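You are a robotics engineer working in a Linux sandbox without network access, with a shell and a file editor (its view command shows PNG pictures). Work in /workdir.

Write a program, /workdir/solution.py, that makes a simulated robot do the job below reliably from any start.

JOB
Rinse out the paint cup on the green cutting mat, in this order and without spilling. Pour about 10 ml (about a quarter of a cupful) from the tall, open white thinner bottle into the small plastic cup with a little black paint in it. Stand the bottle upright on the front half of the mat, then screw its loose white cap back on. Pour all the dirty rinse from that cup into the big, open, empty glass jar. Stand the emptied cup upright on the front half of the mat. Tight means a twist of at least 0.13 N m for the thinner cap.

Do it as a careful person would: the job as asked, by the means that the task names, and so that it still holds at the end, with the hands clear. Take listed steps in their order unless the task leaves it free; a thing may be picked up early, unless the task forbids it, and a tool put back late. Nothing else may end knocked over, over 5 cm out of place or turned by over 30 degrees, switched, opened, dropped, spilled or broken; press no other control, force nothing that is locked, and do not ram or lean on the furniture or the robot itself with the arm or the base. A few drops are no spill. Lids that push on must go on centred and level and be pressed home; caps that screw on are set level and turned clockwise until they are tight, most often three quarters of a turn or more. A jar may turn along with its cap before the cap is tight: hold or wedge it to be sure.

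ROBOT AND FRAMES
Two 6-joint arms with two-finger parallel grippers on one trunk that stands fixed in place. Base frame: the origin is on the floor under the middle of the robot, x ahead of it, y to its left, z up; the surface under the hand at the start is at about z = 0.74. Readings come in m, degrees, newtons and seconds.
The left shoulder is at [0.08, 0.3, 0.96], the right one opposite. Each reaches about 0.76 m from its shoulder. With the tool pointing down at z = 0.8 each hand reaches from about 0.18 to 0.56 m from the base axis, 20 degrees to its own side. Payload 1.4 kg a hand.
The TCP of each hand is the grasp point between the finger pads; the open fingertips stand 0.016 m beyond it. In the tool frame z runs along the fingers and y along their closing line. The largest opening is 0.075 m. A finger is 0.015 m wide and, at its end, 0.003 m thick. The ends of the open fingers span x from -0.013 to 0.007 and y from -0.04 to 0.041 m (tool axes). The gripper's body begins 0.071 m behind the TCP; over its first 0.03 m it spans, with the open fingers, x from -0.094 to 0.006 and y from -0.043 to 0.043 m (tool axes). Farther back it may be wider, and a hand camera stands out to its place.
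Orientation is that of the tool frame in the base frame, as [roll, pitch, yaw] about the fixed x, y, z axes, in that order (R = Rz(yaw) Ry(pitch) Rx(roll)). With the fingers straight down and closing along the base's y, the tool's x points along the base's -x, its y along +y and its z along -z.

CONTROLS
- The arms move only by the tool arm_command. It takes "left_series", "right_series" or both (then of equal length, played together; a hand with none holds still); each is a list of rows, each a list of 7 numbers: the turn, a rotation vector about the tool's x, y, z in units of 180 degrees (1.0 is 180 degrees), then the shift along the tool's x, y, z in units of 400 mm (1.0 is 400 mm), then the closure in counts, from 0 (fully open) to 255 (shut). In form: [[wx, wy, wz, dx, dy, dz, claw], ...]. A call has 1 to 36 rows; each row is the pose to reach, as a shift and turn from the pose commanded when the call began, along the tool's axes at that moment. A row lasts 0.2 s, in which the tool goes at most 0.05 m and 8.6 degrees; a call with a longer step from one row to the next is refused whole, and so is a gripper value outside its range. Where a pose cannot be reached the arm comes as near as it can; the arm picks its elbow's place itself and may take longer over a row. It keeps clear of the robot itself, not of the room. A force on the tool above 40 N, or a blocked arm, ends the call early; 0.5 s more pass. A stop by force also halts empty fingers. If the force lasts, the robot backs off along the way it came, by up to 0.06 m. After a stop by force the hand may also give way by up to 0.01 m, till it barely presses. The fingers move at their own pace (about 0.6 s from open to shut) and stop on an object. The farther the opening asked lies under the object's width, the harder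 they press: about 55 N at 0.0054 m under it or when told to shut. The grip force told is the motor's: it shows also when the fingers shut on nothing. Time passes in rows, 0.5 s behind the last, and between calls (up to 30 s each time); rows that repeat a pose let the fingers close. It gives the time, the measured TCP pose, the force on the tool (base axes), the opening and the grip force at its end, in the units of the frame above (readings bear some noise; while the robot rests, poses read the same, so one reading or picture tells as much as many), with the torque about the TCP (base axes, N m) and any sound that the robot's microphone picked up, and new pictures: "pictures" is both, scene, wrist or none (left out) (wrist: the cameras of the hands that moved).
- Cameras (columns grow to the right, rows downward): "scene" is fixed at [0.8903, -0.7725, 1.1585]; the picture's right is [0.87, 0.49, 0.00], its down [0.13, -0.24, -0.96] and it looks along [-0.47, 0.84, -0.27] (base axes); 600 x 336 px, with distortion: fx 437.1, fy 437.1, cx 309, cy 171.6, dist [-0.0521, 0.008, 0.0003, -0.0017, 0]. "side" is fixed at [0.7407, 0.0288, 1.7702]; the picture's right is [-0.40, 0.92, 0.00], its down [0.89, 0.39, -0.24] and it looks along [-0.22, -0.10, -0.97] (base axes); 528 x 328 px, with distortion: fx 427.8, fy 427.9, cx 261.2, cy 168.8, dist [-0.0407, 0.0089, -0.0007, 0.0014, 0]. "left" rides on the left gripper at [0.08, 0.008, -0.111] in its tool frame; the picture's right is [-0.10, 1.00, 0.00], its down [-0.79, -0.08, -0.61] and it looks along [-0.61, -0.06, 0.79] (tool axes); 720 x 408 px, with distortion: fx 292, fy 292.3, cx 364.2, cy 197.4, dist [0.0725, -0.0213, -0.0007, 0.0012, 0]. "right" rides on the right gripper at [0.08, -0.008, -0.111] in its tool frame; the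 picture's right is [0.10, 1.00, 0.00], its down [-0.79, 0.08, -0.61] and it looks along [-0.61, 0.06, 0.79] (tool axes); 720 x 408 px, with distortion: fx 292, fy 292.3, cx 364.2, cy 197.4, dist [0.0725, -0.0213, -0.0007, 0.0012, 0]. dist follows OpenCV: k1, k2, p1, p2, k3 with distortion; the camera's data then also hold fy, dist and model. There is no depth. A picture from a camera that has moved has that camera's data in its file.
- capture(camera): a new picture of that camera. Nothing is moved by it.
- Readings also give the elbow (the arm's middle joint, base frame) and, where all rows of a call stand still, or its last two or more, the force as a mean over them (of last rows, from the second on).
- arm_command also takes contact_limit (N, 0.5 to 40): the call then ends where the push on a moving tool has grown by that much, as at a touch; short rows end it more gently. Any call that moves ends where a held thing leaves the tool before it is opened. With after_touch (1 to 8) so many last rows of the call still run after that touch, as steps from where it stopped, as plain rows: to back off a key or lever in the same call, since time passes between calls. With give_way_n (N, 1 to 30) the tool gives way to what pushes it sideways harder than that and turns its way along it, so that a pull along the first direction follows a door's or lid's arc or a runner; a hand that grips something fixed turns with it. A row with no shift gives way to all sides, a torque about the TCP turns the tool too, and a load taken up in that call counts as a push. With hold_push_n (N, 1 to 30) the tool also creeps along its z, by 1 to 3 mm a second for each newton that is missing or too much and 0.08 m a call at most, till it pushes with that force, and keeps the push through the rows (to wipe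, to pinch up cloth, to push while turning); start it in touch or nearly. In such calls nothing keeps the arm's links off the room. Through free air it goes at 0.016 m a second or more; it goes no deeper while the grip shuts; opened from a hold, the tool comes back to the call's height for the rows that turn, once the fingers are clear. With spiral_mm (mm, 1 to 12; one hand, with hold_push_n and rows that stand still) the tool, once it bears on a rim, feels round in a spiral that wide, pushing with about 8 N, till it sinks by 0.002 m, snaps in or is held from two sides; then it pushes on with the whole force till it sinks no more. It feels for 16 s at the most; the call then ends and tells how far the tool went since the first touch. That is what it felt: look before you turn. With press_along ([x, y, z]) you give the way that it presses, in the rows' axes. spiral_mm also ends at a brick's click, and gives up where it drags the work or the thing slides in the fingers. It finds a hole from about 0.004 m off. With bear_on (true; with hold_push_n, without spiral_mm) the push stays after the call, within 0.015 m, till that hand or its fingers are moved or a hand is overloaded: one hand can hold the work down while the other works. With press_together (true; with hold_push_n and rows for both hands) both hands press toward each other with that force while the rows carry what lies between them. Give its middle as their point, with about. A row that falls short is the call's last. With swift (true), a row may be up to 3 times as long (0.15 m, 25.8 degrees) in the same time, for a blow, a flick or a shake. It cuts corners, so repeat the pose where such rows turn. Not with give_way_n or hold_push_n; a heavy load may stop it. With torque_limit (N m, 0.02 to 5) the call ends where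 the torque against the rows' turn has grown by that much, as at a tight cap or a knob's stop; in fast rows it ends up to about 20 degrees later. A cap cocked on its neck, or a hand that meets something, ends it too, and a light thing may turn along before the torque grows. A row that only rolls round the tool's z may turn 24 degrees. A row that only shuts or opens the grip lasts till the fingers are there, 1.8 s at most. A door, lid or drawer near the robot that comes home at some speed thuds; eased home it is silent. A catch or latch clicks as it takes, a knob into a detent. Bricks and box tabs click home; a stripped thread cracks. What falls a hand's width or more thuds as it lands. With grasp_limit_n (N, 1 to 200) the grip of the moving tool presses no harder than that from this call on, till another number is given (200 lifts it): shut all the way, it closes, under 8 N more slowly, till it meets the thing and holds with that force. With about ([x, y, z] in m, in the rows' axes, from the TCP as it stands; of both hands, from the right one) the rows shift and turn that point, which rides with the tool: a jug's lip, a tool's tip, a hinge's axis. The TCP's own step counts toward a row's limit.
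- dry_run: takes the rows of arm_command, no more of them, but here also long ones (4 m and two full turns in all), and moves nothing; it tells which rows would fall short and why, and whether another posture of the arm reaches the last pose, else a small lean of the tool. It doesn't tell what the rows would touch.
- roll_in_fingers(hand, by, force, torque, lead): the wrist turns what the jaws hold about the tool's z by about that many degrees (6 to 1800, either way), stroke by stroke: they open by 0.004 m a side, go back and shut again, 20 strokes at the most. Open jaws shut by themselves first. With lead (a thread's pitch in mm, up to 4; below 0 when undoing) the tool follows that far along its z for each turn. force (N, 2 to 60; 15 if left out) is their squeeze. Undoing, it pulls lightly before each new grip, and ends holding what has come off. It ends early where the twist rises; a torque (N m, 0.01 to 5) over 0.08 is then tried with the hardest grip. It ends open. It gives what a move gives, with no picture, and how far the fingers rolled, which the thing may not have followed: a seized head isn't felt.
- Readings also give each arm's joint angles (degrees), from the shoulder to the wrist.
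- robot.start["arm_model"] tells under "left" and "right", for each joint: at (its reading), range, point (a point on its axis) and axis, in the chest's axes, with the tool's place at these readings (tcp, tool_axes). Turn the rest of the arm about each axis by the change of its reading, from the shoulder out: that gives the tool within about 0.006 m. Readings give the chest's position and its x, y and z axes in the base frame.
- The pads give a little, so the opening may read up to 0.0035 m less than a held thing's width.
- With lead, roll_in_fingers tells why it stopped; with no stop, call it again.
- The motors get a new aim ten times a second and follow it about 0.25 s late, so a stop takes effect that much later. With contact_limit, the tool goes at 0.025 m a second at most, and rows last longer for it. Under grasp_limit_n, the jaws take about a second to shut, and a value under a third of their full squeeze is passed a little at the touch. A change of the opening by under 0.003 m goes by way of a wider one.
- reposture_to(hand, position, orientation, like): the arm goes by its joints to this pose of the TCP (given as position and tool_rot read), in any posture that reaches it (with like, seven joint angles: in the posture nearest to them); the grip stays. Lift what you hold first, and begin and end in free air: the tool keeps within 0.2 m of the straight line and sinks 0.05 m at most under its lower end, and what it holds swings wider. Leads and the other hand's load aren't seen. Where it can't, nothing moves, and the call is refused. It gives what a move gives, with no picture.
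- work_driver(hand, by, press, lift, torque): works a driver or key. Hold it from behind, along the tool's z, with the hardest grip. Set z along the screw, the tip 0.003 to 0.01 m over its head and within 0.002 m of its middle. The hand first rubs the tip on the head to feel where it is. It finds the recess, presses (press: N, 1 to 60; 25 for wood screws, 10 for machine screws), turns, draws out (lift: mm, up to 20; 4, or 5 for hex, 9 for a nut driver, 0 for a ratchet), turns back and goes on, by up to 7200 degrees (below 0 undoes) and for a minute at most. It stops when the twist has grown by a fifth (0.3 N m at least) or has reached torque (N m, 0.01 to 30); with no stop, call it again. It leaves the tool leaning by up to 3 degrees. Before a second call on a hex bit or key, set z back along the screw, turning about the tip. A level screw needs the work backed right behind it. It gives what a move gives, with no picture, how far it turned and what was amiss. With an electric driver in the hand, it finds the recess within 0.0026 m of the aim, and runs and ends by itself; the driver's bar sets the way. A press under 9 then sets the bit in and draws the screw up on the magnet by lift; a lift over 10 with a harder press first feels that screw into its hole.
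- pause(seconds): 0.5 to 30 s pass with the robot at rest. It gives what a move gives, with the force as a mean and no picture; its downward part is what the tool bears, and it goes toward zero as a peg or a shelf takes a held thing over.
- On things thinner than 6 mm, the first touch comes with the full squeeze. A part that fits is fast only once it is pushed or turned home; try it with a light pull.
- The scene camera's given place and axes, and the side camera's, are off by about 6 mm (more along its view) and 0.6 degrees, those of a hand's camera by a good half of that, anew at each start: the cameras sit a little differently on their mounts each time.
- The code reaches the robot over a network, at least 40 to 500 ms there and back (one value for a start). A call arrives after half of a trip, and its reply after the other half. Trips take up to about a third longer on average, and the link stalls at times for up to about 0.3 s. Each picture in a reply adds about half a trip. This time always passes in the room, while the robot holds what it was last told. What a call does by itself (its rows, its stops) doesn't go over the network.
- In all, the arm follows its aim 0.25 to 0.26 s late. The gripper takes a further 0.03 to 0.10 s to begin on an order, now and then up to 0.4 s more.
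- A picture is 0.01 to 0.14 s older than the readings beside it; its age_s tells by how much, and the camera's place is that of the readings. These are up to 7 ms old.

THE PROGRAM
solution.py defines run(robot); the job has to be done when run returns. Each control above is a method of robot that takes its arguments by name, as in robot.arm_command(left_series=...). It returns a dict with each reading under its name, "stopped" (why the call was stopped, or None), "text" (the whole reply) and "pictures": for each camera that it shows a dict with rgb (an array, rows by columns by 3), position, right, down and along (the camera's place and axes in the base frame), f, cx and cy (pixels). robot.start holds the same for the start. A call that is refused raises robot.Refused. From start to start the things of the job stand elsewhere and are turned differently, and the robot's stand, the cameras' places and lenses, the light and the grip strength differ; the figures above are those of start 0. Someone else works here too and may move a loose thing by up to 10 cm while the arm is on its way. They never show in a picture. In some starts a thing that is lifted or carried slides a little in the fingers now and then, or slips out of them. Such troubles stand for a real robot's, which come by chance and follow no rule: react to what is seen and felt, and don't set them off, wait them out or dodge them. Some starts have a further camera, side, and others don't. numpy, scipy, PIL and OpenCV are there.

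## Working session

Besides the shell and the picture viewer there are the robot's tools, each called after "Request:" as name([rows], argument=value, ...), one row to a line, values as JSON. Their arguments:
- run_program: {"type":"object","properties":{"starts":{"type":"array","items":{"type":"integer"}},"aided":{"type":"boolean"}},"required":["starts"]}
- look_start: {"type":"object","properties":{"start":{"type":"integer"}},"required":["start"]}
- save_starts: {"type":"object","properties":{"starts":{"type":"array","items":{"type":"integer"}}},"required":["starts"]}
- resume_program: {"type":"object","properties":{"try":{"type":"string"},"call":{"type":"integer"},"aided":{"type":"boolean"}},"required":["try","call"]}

Start 0 reads:
time: 0.0
left_position: [0.3983, 0.2993, 0.8854]
left_tool_rot: [179.6, 0.4, 179.5]
left_force: [-0.2, -0.7, 0.5]
left_ft_torque: [0.0, -0.01, 0.0]
left_gripper_width: 0.0749
left_gripper_force: 0.1
left_joint angles: [0.3, 26.6, 0.0, 93.2, 59.8, 90.4, -0.2]
left_elbow: [0.1982, 0.299, 1.196]
right_position: [0.3938, -0.3024, 0.8843]
right_tool_rot: [-179.6, -0.8, 180.0]
right_force: [-1.0, -0.1, -0.3]
right_ft_torque: [0.02, -0.02, 0.0]
right_gripper_width: 0.0749
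right_gripper_force: 0.1
right_joint angles: [-0.2, 26.8, 0.0, 93.4, 60.6, 90.4, -0.3]
right_elbow: [0.1991, -0.301, 1.1959]
chest position: [-0.0001, 0.0001, 0.9601]
chest axes: [[1.0, 0.0, 0.0], [0.0, 1.0, 0.0], [0.0, 0.0, 1.0]]
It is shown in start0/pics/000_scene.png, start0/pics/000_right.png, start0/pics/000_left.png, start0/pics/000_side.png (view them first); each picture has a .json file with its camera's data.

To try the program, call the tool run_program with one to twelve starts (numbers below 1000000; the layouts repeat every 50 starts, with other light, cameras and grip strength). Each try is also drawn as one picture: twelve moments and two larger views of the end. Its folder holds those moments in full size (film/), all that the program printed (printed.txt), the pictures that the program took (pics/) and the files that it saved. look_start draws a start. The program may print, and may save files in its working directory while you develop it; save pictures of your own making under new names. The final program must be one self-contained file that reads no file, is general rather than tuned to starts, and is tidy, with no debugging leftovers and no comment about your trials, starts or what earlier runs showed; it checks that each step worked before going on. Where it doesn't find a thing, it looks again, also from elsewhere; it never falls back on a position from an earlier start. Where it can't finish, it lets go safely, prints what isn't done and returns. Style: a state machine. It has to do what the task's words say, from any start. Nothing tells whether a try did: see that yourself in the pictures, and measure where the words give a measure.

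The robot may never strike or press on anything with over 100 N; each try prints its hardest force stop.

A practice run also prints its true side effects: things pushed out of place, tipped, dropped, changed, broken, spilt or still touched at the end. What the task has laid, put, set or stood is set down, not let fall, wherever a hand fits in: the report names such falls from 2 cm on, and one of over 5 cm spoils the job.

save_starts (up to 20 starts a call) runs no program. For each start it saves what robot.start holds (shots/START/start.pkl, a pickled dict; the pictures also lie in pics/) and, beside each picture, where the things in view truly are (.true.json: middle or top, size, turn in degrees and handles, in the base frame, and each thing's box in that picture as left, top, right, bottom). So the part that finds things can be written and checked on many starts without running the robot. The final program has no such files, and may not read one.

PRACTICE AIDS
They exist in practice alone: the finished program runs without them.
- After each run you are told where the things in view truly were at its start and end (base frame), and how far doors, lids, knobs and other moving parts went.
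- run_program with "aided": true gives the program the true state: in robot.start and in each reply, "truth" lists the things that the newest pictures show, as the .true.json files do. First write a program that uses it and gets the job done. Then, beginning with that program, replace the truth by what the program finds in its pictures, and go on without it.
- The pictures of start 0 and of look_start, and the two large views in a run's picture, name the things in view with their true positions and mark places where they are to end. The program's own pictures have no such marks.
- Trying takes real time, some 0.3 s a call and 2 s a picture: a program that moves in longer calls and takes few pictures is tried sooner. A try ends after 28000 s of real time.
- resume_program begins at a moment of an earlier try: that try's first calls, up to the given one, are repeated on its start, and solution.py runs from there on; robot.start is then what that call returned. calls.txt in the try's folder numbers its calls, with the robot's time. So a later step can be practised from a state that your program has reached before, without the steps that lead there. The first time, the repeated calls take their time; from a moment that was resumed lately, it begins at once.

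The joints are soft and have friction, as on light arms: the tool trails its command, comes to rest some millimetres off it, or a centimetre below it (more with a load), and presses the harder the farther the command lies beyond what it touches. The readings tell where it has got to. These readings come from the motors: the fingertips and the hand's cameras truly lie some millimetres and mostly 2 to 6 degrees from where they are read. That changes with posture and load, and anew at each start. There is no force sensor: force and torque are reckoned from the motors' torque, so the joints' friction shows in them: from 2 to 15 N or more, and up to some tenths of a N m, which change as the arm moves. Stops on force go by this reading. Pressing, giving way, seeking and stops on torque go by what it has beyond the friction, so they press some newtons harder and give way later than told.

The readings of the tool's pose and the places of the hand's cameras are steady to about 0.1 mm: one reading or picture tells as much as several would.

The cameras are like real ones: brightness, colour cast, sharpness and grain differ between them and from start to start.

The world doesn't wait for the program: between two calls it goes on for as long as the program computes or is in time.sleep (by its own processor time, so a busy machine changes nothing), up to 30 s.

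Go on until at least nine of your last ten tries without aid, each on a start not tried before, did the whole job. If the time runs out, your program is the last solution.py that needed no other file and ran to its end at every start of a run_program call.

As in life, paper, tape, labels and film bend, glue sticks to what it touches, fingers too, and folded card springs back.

```bash
cd /workdir; ls -laR . | head -60; nproc; free -g; python3 -c "import numpy, scipy, cv2; print(numpy.__version__, scipy.__version__, cv2.__version__)"; pip list 2>/dev/null
```

```text
.:
total 16
drwxr-xr-x  4 agent agent 4096 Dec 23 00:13 .
drwxr-xr-x 22 root  root  4096 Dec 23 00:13 ..
drwxr-xr-x  2 agent agent 4096 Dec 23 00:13 pics
drwxr-xr-x  3 agent agent 4096 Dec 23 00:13 start0

./pics:
total 8
drwxr-xr-x 2 agent agent 4096 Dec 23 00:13 .
drwxr-xr-x 4 agent agent 4096 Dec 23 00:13 ..

./start0:
total 12
drwxr-xr-x 3 agent agent 4096 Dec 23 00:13 .
drwxr-xr-x 4 agent agent 4096 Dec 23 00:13 ..
drwxr-xr-x 2 agent agent 4096 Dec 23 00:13 pics

./start0/pics:
total 1584
drwxr-xr-x 2 agent agent   4096 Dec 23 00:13 .
drwxr-xr-x 3 agent agent   4096 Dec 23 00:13 ..
-rw-r--r-- 1 agent agent    276 Jan  1  1970 000_left.json
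-rw-r--r-- 1 agent agent 455596 Jan  1  1970 000_left.png
-rw-r--r-- 1 agent agent    279 Jan  1  1970 000_right.json
-rw-r--r-- 1 agent agent 475483 Jan  1  1970 000_right.png
-rw-r--r-- 1 agent agent    275 Jan  1  1970 000_scene.json
-rw-r--r-- 1 agent agent 330624 Jan  1  1970 000_scene.png
-rw-r--r-- 1 agent agent    272 Jan  1  1970 000_side.json
-rw-r--r-- 1 agent agent 323876 Jan  1  1970 000_side.png
2
               total        used        free      shared  buff/cache   available
Mem:               3           0           3           0           0           3
Swap:              0           0           0
2.3.5 1.16.1 4.12.0
```

View /workdir/start0/pics/000_scene.png

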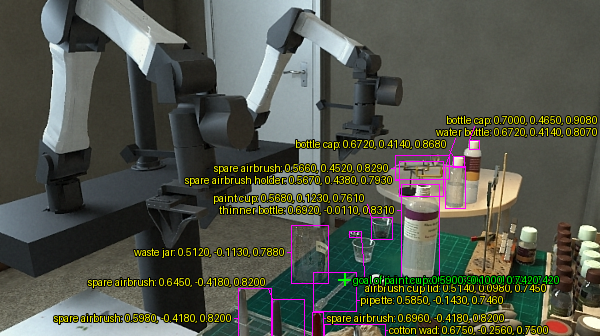

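View /workdir/start0/pics/000_right.png

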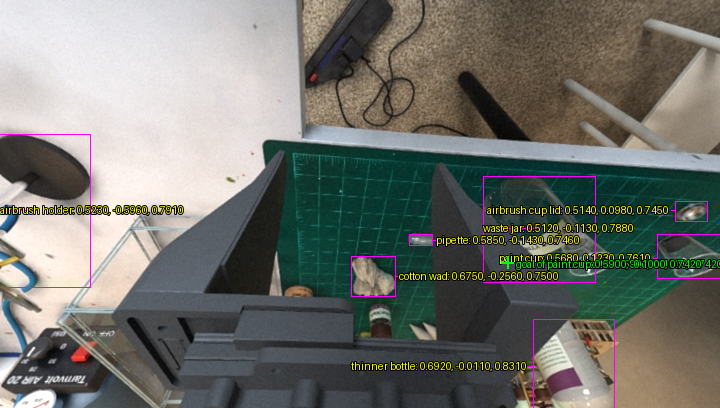

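View /workdir/start0/pics/000_left.png

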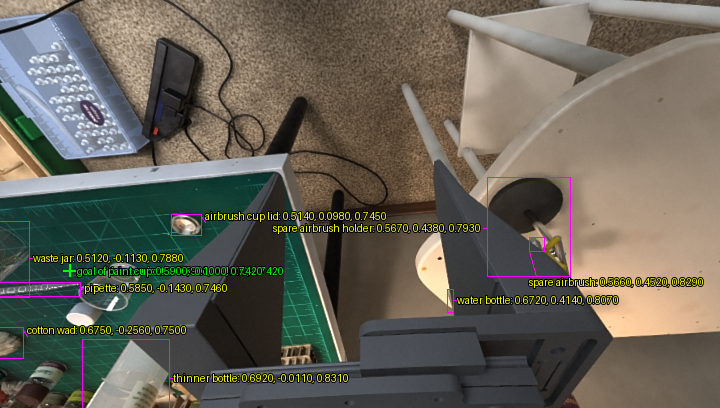

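View /workdir/start0/pics/000_side.png

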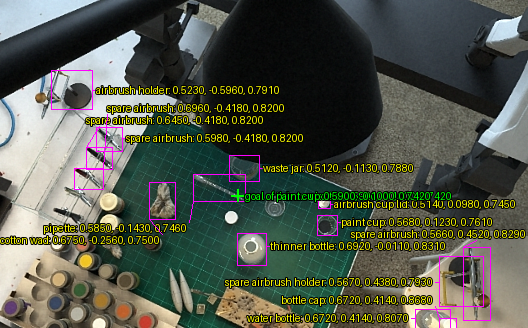

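Request:
save_starts(starts=[0,1,2,3,4,5,6,7,8,9,10,11,12,13,14,15,16,17,18,19])

```text
shots/0: start.pkl, pics/000_scene.true.json, pics/000_right.true.json, pics/000_left.true.json, pics/000_side.true.json
shots/1: start.pkl, pics/000_scene.true.json, pics/000_right.true.json, pics/000_left.true.json, pics/000_side.true.json
shots/2: start.pkl, pics/000_scene.true.json, pics/000_right.true.json, pics/000_left.true.json, pics/000_side.true.json
shots/3: start.pkl, pics/000_scene.true.json, pics/000_right.true.json, pics/000_left.true.json, pics/000_side.true.json
shots/4: start.pkl, pics/000_scene.true.json, pics/000_right.true.json, pics/000_left.true.json, pics/000_side.true.json
shots/5: start.pkl, pics/000_scene.true.json, pics/000_right.true.json, pics/000_left.true.json, pics/000_side.true.json
shots/6: start.pkl, pics/000_scene.true.json, pics/000_right.true.json, pics/000_left.true.json, pics/000_side.true.json
shots/7: start.pkl, pics/000_scene.true.json, pics/000_right.true.json, pics/000_left.true.json, pics/000_side.true.json
shots/8: start.pkl, pics/000_scene.true.json, pics/000_right.true.json, pics/000_left.true.json, pics/000_side.true.json
shots/9: start.pkl, pics/000_scene.true.json, pics/000_right.true.json, pics/000_left.true.json, pics/000_side.true.json
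shots/10: start.pkl, pics/000_scene.true.json, pics/000_right.true.json, pics/000_left.true.json, pics/000_side.true.json
shots/11: start.pkl, pics/000_scene.true.json, pics/000_right.true.json, pics/000_left.true.json, pics/000_side.true.json
shots/12: start.pkl, pics/000_scene.true.json, pics/000_right.true.json, pics/000_left.true.json, pics/000_side.true.json
shots/13: start.pkl, pics/000_scene.true.json, pics/000_right.true.json, pics/000_left.true.json, pics/000_side.true.json
shots/14: start.pkl, pics/000_scene.true.json, pics/000_right.true.json, pics/000_left.true.json, pics/000_side.true.json
shots/15: start.pkl, pics/000_scene.true.json, pics/000_right.true.json, pics/000_left.true.json, pics/000_side.true.json
shots/16: start.pkl, pics/000_scene.true.json, pics/000_right.true.json, pics/000_left.true.json, pics/000_side.true.json
shots/17: start.pkl, pics/000_scene.true.json, pics/000_right.true.json, pics/000_left.true.json, pics/000_side.true.json
shots/18: start.pkl, pics/000_scene.true.json, pics/000_right.true.json, pics/000_left.true.json, pics/000_side.true.json
shots/19: start.pkl, pics/000_scene.true.json, pics/000_right.true.json, pics/000_left.true.json, pics/000_side.true.json
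```

```bash
cd /workdir; cat start0/pics/*.json; ls -R shots | head -40; cat shots/0/pics/*side*.true.json
```

```text
{"position": [0.3158, 0.3069, 0.995], "right": [0.1074, 0.9942, 0.0072], "down": [0.7823, -0.0889, 0.6166], "along": [0.6136, -0.0606, -0.7872], "f": 292.0, "cx": 364.2, "cy": 197.4, "fy": 292.3, "dist": [0.0725, -0.0213, -0.0007, 0.0012, 0], "model": "radial", "age_s": 0.02}{"position": [0.3152, -0.3104, 0.9959], "right": [-0.0976, 0.9953, -0.0053], "down": [0.7958, 0.0813, 0.6001], "along": [0.5977, 0.0544, -0.7999], "f": 292.0, "cx": 364.2, "cy": 197.4, "fy": 292.3, "dist": [0.0725, -0.0213, -0.0007, 0.0012, 0], "model": "radial", "age_s": 0.022}{"position": [0.8903, -0.7725, 1.1585], "right": [0.872, 0.4896, 0.0], "down": [0.1329, -0.2366, -0.9625], "along": [-0.4712, 0.8392, -0.2714], "f": 437.1, "cx": 309.0, "cy": 171.6, "fy": 437.1, "dist": [-0.0521, 0.008, 0.0003, -0.0017, 0], "model": "radial", "age_s": 0.014}{"position": [0.7407, 0.0288, 1.7702], "right": [-0.4, 0.9165, 0.0], "down": [0.8892, 0.3881, -0.2425], "along": [-0.2222, -0.097, -0.9702], "f": 427.8, "cx": 261.2, "cy": 168.8, "fy": 427.9, "dist": [-0.0407, 0.0089, -0.0007, 0.0014, 0], "model": "radial", "age_s": 0.04}shots:
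0
1
10
11
12
13
14
15
16
17
18
19
2
3
4
5
6
7
8
9

shots/0:
pics
start.pkl

shots/0/pics:
000_left.json
000_left.png
000_left.true.json
000_right.json
000_right.png
000_right.true.json
000_scene.json
000_scene.png
000_scene.true.json
000_side.json
000_side.png
000_side.true.json

{"time_s": 0.0, "things": [{"name": "thinner bottle", "centre": [0.692, -0.011, 0.831], "size": [0.061, 0.06, 0.178], "yaw": 61.0, "tilt": 0, "foot_top_z": [0.742, 0.92], "box": [237, 233, 266, 265]}, {"name": "paint cup", "centre": [0.568, 0.123, 0.761], "size": [0.044, 0.043, 0.038], "yaw": -71.0, "tilt": 0, "foot_top_z": [0.742, 0.78], "box": [317, 215, 337, 235]}, {"name": "green cutting mat", "top": [0.59, -0.1, 0.742], "size": [0.5, 0.22], "yaw": -90.0}, {"name": "waste jar", "centre": [0.512, -0.113, 0.788], "size": [0.068, 0.068, 0.092], "yaw": 138.0, "tilt": 0, "foot_top_z": [0.742, 0.834], "box": [229, 155, 259, 181]}, {"name": "spare airbrush", "centre": [0.566, 0.452, 0.829], "size": [0.028, 0.152, 0.07], "yaw": -68.0, "tilt": 4, "foot_top_z": [0.792, 0.867], "box": [463, 247, 490, 320]}, {"name": "spare airbrush holder", "centre": [0.567, 0.438, 0.793], "size": [0.122, 0.14, 0.101], "yaw": -90.0, "tilt": 0, "foot_top_z": [0.742, 0.843], "box": [439, 256, 483, 306]}, {"name": "spare airbrush", "centre": [0.598, -0.418, 0.82], "size": [0.027, 0.152, 0.07], "yaw": 162.0, "tilt": 91, "foot_top_z": [0.744, 0.896], "box": [96, 127, 122, 151]}, {"name": "pipette bulb", "centre": [0.583, -0.202, 0.754], "moves": "slides", "axis": [0.0, -0.03, -1.0], "now": -0.0, "shut_open": [0.0, 0.005]}, {"name": "airbrush cup lid", "centre": [0.514, 0.098, 0.745], "size": [0.028, 0.028, 0.006], "yaw": -90.0, "tilt": 180, "foot_top_z": [0.742, 0.748], "box": [318, 197, 330, 208]}, {"name": "pipette", "centre":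 [0.585, -0.143, 0.746], "size": [0.152, 0.013, 0.01], "yaw": 88.0, "tilt": 2, "foot_top_z": [0.738, 0.753], "box": [193, 174, 249, 203]}, {"name": "spare airbrush", "centre": [0.645, -0.418, 0.82], "size": [0.018, 0.152, 0.07], "yaw": 162.0, "tilt": 91, "foot_top_z": [0.744, 0.896], "box": [86, 147, 112, 169]}, {"name": "bottle cap", "centre": [0.672, 0.414, 0.868], "size": [0.027, 0.027, 0.021], "yaw": -90.0, "tilt": 0, "foot_top_z": [0.857, 0.878], "box": [439, 318, 456, 333]}, {"name": "water bottle", "centre": [0.672, 0.414, 0.807], "size": [0.046, 0.046, 0.131], "yaw": -90.0, "tilt": 0, "foot_top_z": [0.742, 0.873], "box": [415, 309, 450, 336]}, {"name": "cotton wad", "centre": [0.675, -0.256, 0.75], "corners": [[0.711, -0.271, 0.748], [0.698, -0.225, 0.747], [0.637, -0.261, 0.75], [0.629, -0.28, 0.747]], "top_z": 0.765, "box": [149, 182, 175, 219]}, {"name": "spare airbrush", "centre": [0.696, -0.418, 0.82], "size": [0.016, 0.152, 0.07], "yaw": 162.0, "tilt": 91, "foot_top_z": [0.744, 0.897], "box": [74, 168, 103, 189]}, {"name": "airbrush holder", "centre": [0.523, -0.596, 0.791], "size": [0.077, 0.089, 0.101], "yaw": -90.0, "tilt": 0, "foot_top_z": [0.74, 0.841], "box": [51, 70, 92, 109]}]}
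```

Request:
save_starts(starts=[20,21,22,23,24,25,26,27,28,29,30,31,32,33,34,35,36,37,38,39])

```text
shots/20: start.pkl, pics/000_scene.true.json, pics/000_right.true.json, pics/000_left.true.json
shots/21: start.pkl, pics/000_scene.true.json, pics/000_right.true.json, pics/000_left.true.json, pics/000_side.true.json
shots/22: start.pkl, pics/000_scene.true.json, pics/000_right.true.json, pics/000_left.true.json, pics/000_side.true.json
shots/23: start.pkl, pics/000_scene.true.json, pics/000_right.true.json, pics/000_left.true.json, pics/000_side.true.json
shots/24: start.pkl, pics/000_scene.true.json, pics/000_right.true.json, pics/000_left.true.json, pics/000_side.true.json
shots/25: start.pkl, pics/000_scene.true.json, pics/000_right.true.json, pics/000_left.true.json, pics/000_side.true.json
shots/26: start.pkl, pics/000_scene.true.json, pics/000_right.true.json, pics/000_left.true.json, pics/000_side.true.json
shots/27: start.pkl, pics/000_scene.true.json, pics/000_right.true.json, pics/000_left.true.json, pics/000_side.true.json
shots/28: start.pkl, pics/000_scene.true.json, pics/000_right.true.json, pics/000_left.true.json, pics/000_side.true.json
shots/29: start.pkl, pics/000_scene.true.json, pics/000_right.true.json, pics/000_left.true.json, pics/000_side.true.json
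shots/30: start.pkl, pics/000_scene.true.json, pics/000_right.true.json, pics/000_left.true.json, pics/000_side.true.json
shots/31: start.pkl, pics/000_scene.true.json, pics/000_right.true.json, pics/000_left.true.json, pics/000_side.true.json
shots/32: start.pkl, pics/000_scene.true.json, pics/000_right.true.json, pics/000_left.true.json, pics/000_side.true.json
shots/33: start.pkl, pics/000_scene.true.json, pics/000_right.true.json, pics/000_left.true.json, pics/000_side.true.json
shots/34: start.pkl, pics/000_scene.true.json, pics/000_right.true.json, pics/000_left.true.json, pics/000_side.true.json
shots/35: start.pkl, pics/000_scene.true.json, pics/000_right.true.json, pics/000_left.true.json, pics/000_side.true.json
shots/36: start.pkl, pics/000_scene.true.json, pics/000_right.true.json, pics/000_left.true.json, pics/000_side.true.json
shots/37: start.pkl, pics/000_scene.true.json, pics/000_right.true.json, pics/000_left.true.json, pics/000_side.true.json
shots/38: start.pkl, pics/000_scene.true.json, pics/000_right.true.json, pics/000_left.true.json, pics/000_side.true.json
shots/39: start.pkl, pics/000_scene.true.json, pics/000_right.true.json, pics/000_left.true.json, pics/000_side.true.json
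```

```bash
cd /workdir; cat > ld.py <<'E'
import pickle, json, glob, numpy as np
def start(i): return pickle.load(open(f'/workdir/shots/{i}/start.pkl','rb'))
def truth(i):
    out={}
    for f in sorted(glob.glob(f'/workdir/shots/{i}/pics/*.true.json')):
        for t in json.load(open(f))['things']:
            k=(t['name'],tuple(t.get('centre',t.get('top',[]))))
            out.setdefault(k,dict(t,cams=[]))['cams'].append(f.split('_')[-1].split('.')[0])
    return list(out.values())
E
python3 -c "
from ld import *
s=start(0)
for k,v in s.items():
    if k!='pictures': print(k,':',v)
for k,v in s['pictures'].items(): print(k,{a:(b if a!='rgb' else b.shape) for a,b in v.items()})
for t in truth(0): print(t)
names={}
for i in range(20):
    for t in truth(i): names[t['name']]=names.get(t['name'],0)+1
print(names)
"
```

```text
stopped : None
text : time: 0.0
left_position: [0.3983, 0.2993, 0.8854]
left_tool_rot: [179.6, 0.4, 179.5]
left_force: [-0.2, -0.7, 0.5]
left_ft_torque: [0.0, -0.01, 0.0]
left_gripper_width: 0.0749
left_gripper_force: 0.1
left_joint angles: [0.3, 26.6, 0.0, 93.2, 59.8, 90.4, -0.2]
left_elbow: [0.1982, 0.299, 1.196]
right_position: [0.3938, -0.3024, 0.8843]
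right_tool_rot: [-179.6, -0.8, 180.0]
right_force: [-1.0, -0.1, -0.3]
right_ft_torque: [0.02, -0.02, 0.0]
right_gripper_width: 0.0749
right_gripper_force: 0.1
right_joint angles: [-0.2, 26.8, 0.0, 93.4, 60.6, 90.4, -0.3]
right_elbow: [0.1991, -0.301, 1.1959]
chest position: [-0.0001, 0.0001, 0.9601]
chest axes: [[1.0, 0.0, 0.0], [0.0, 1.0, 0.0], [0.0, 0.0, 1.0]]
time : 0.0
left_position : [0.3983, 0.2993, 0.8854]
left_tool_rot : [179.6, 0.4, 179.5]
left_force : [-0.2, -0.7, 0.5]
left_ft_torque : [0.0, -0.01, 0.0]
left_gripper_width : 0.0749
left_gripper_force : 0.1
left_joint angles : [0.3, 26.6, 0.0, 93.2, 59.8, 90.4, -0.2]
left_elbow : [0.1982, 0.299, 1.196]
right_position : [0.3938, -0.3024, 0.8843]
right_tool_rot : [-179.6, -0.8, 180.0]
right_force : [-1.0, -0.1, -0.3]
right_ft_torque : [0.02, -0.02, 0.0]
right_gripper_width : 0.0749
right_gripper_force : 0.1
right_joint angles : [-0.2, 26.8, 0.0, 93.4, 60.6, 90.4, -0.3]
right_elbow : [0.1991, -0.301, 1.1959]
chest position : [-0.0001, 0.0001, 0.9601]
chest axes : [[1.0, 0.0, 0.0], [0.0, 1.0, 0.0], [0.0, 0.0, 1.0]]
arm_model : {'left': {'at': [0.31, 26.62, 0.0, 93.25, 59.76, 90.39, -0.23], 'range': [[-148.0, 173.0], [-88.0, 118.0], [0.0, 0.0], [2.0, 175.0], [-88.0, 88.0], [2.0, 178.0], [-118.0, 118.0]], 'point': [[0.06, 0.3, -0.0409], [0.08, 0.2999, 0.0], [0.08, 0.2999, 0.0], [0.1983, 0.2992, 0.236], [0.4406, 0.2979, 0.166], [0.4806, 0.2977, 0.0923], [0.4413, 0.2982, 0.0567]], 'axis': [[0.0, 0.0, -1.0], [0.0054, 1.0, 0.0], [0.0, 0.0, 0.0], [0.0054, 1.0, 0.0], [0.0054, 1.0, 0.0], [1.0, -0.0054, 0.0065], [-0.0065, -0.0068, 1.0]], 'slides': [False, False, False, False, False, False, False], 'tcp': [0.3982, 0.2995, -0.0746], 'tool_axes': [[-0.9999, 0.0094, -0.0064], [0.0093, 0.9999, 0.0069], [0.0065, 0.0068, -1.0]]}, 'right':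 {'at': [-0.22, 26.83, 0.0, 93.42, 60.57, 90.38, -0.26], 'range': [[-148.0, 173.0], [-88.0, 118.0], [0.0, 0.0], [2.0, 175.0], [-88.0, 88.0], [2.0, 178.0], [-118.0, 118.0]], 'point': [[0.06, -0.3, -0.0409], [0.08, -0.3001, 0.0], [0.08, -0.3001, 0.0], [0.1992, -0.3005, 0.2356], [0.441, -0.3014, 0.164], [0.4794, -0.3016, 0.0894], [0.4394, -0.3017, 0.0547]], 'axis': [[0.0, 0.0, 1.0], [0.0038, 1.0, 0.0], [0.0, 0.0, 0.0], [0.0038, 1.0, 0.0], [0.0038, 1.0, 0.0], [-0.9999, 0.0038, 0.0143], [-0.0144, -0.0066, -0.9999]], 'slides': [False, False, False, False, False, False, False], 'tcp': [0.3936, -0.3026, -0.0757], 'tool_axes': [[-0.9999, -0.0007, 0.0144], [-0.0008, 1.0, -0.0066], [-0.0144, -0.0066, -0.9999]]}}
scene {'position': array([ 0.8903, -0.7725,  1.1585]), 'right': array([0.872 , 0.4896, 0.    ]), 'down': array([ 0.1329, -0.2366, -0.9625]), 'along': array([-0.4712,  0.8392, -0.2714]), 'f': 437.1, 'cx': 309.0, 'cy': 171.6, 'fy': 437.1, 'dist': array([-0.0521,  0.008 ,  0.0003, -0.0017,  0.    ]), 'model': 'radial', 'age_s': 0.014, 'rgb': (336, 600, 3)}
right {'position': array([ 0.3152, -0.3104,  0.9959]), 'right': array([-0.0976,  0.9953, -0.0053]), 'down': array([0.7958, 0.0813, 0.6001]), 'along': array([ 0.5977,  0.0544, -0.7999]), 'f': 292.0, 'cx': 364.2, 'cy': 197.4, 'fy': 292.3, 'dist': array([ 0.0725, -0.0213, -0.0007,  0.0012,  0.    ]), 'model': 'radial', 'age_s': 0.022, 'rgb': (408, 720, 3)}
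left {'position': array([0.3158, 0.3069, 0.995 ]), 'right': array([0.1074, 0.9942, 0.0072]), 'down': array([ 0.7823, -0.0889,  0.6166]), 'along': array([ 0.6136, -0.0606, -0.7872]), 'f': 292.0, 'cx': 364.2, 'cy': 197.4, 'fy': 292.3, 'dist': array([ 0.0725, -0.0213, -0.0007,  0.0012,  0.    ]), 'model': 'radial', 'age_s': 0.02, 'rgb': (408, 720, 3)}
side {'position': array([0.7407, 0.0288, 1.7702]), 'right': array([-0.4   ,  0.9165,  0.    ]), 'down': array([ 0.8892,  0.3881, -0.2425]), 'along': array([-0.2222, -0.097 , -0.9702]), 'f': 427.8, 'cx': 261.2, 'cy': 168.8, 'fy': 427.9, 'dist': array([-0.0407,  0.0089, -0.0007,  0.0014,  0.    ]), 'model': 'radial', 'age_s': 0.04, 'rgb': (328, 528, 3)}
{'name': 'thinner bottle', 'centre': [0.692, -0.011, 0.831], 'size': [0.061, 0.06, 0.178], 'yaw': 61.0, 'tilt': 0, 'foot_top_z': [0.742, 0.92], 'box': [82, 339, 169, 415], 'cams': ['left', 'right', 'scene', 'side']}
{'name': 'paint cup', 'centre': [0.568, 0.123, 0.761], 'size': [0.044, 0.043, 0.038], 'yaw': -71.0, 'tilt': 0, 'foot_top_z': [0.742, 0.78], 'cams': ['left', 'right', 'scene', 'side']}
{'name': 'green cutting mat', 'top': [0.59, -0.1, 0.742], 'size': [0.5, 0.22], 'yaw': -90.0, 'cams': ['left', 'right', 'scene', 'side']}
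{'name': 'waste jar', 'centre': [0.512, -0.113, 0.788], 'size': [0.068, 0.068, 0.092], 'yaw': 138.0, 'tilt': 0, 'foot_top_z': [0.742, 0.834], 'box': [-17, 221, 29, 297], 'cams': ['left', 'right', 'scene', 'side']}
{'name': 'spare airbrush', 'centre': [0.566, 0.452, 0.829], 'size': [0.028, 0.152, 0.07], 'yaw': -68.0, 'tilt': 4, 'foot_top_z': [0.792, 0.867], 'box': [529, 237, 544, 251], 'cams': ['left', 'right', 'scene', 'side']}
{'name': 'spare airbrush holder', 'centre': [0.567, 0.438, 0.793], 'size': [0.122, 0.14, 0.101], 'yaw': -90.0, 'tilt': 0, 'foot_top_z': [0.742, 0.843], 'box': [487, 177, 570, 276], 'cams': ['left', 'right', 'scene', 'side']}
{'name': 'spare airbrush', 'centre': [0.598, -0.418, 0.82], 'size': [0.027, 0.152, 0.07], 'yaw': 162.0, 'tilt': 91, 'foot_top_z': [0.744, 0.896], 'cams': ['left', 'right', 'scene', 'side']}
{'name': 'pipette bulb', 'centre': [0.583, -0.202, 0.754], 'moves': 'slides', 'axis': [0.0, -0.03, -1.0], 'now': -0.0, 'shut_open': [0.0, 0.005], 'cams': ['left', 'right', 'scene', 'side']}
{'name': 'airbrush cup lid', 'centre': [0.514, 0.098, 0.745], 'size': [0.028, 0.028, 0.006], 'yaw': -90.0, 'tilt': 180, 'foot_top_z': [0.742, 0.748], 'box': [171, 214, 201, 235], 'cams': ['left', 'right', 'scene', 'side']}
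{'name': 'pipette', 'centre': [0.585, -0.143, 0.746], 'size': [0.152, 0.013, 0.01], 'yaw': 88.0, 'tilt': 2, 'foot_top_z': [0.738, 0.753], 'box': [-15, 282, 80, 296], 'cams': ['left', 'right', 'scene', 'side']}
{'name': 'spare airbrush', 'centre': [0.645, -0.418, 0.82], 'size': [0.018, 0.152, 0.07], 'yaw': 162.0, 'tilt': 91, 'foot_top_z': [0.744, 0.896], 'cams': ['left', 'right', 'scene', 'side']}
{'name': 'bottle cap', 'centre': [0.672, 0.414, 0.868], 'size': [0.027, 0.027, 0.021], 'yaw': -90.0, 'tilt': 0, 'foot_top_z': [0.857, 0.878], 'cams': ['left', 'right', 'scene', 'side']}
{'name': 'water bottle', 'centre': [0.672, 0.414, 0.807], 'size': [0.046, 0.046, 0.131], 'yaw': -90.0, 'tilt': 0, 'foot_top_z': [0.742, 0.873], 'box': [447, 289, 453, 312], 'cams': ['left', 'right', 'scene', 'side']}
{'name': 'cotton wad', 'centre': [0.675, -0.256, 0.75], 'corners': [[0.711, -0.271, 0.748], [0.698, -0.225, 0.747], [0.637, -0.261, 0.75], [0.629, -0.28, 0.747]], 'top_z': 0.765, 'box': [-17, 327, 23, 358], 'cams': ['left', 'right', 'scene', 'side']}
{'name': 'spare airbrush', 'centre': [0.696, -0.418, 0.82], 'size': [0.016, 0.152, 0.07], 'yaw': 162.0, 'tilt': 91, 'foot_top_z': [0.744, 0.897], 'cams': ['left', 'right', 'scene', 'side']}
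{'name': 'airbrush holder', 'centre': [0.523, -0.596, 0.791], 'size': [0.077, 0.089, 0.101], 'yaw': -90.0, 'tilt': 0, 'foot_top_z': [0.74, 0.841], 'cams': ['left', 'right', 'scene', 'side']}
{'thinner bottle': 20, 'paint cup': 20, 'green cutting mat': 20, 'waste jar': 20, 'spare airbrush': 76, 'spare airbrush holder': 20, 'pipette bulb': 8, 'airbrush cup lid': 17, 'pipette': 20, 'bottle cap': 31, 'water bottle': 18, 'cotton wad': 20, 'airbrush holder': 3, 'paint cap': 11, 'acrylic thinner bottle': 7, 'airbrush': 2, 'thinner cap': 4, 'primer jar': 2, 'airbrush trigger': 1}
```

Request:
save_starts(starts=[40,41,42,43,44,45,46,47,48,49])

```text
shots/40: start.pkl, pics/000_scene.true.json, pics/000_right.true.json, pics/000_left.true.json, pics/000_side.true.json
shots/41: start.pkl, pics/000_scene.true.json, pics/000_right.true.json, pics/000_left.true.json, pics/000_side.true.json
shots/42: start.pkl, pics/000_scene.true.json, pics/000_right.true.json, pics/000_left.true.json, pics/000_side.true.json
shots/43: start.pkl, pics/000_scene.true.json, pics/000_right.true.json, pics/000_left.true.json, pics/000_side.true.json
shots/44: start.pkl, pics/000_scene.true.json, pics/000_right.true.json, pics/000_left.true.json, pics/000_side.true.json
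shots/45: start.pkl, pics/000_scene.true.json, pics/000_right.true.json, pics/000_left.true.json, pics/000_side.true.json
shots/46: start.pkl, pics/000_scene.true.json, pics/000_right.true.json, pics/000_left.true.json, pics/000_side.true.json
shots/47: start.pkl, pics/000_scene.true.json, pics/000_right.true.json, pics/000_left.true.json, pics/000_side.true.json
shots/48: start.pkl, pics/000_scene.true.json, pics/000_right.true.json, pics/000_left.true.json, pics/000_side.true.json
shots/49: start.pkl, pics/000_scene.true.json, pics/000_right.true.json, pics/000_left.true.json, pics/000_side.true.json
```

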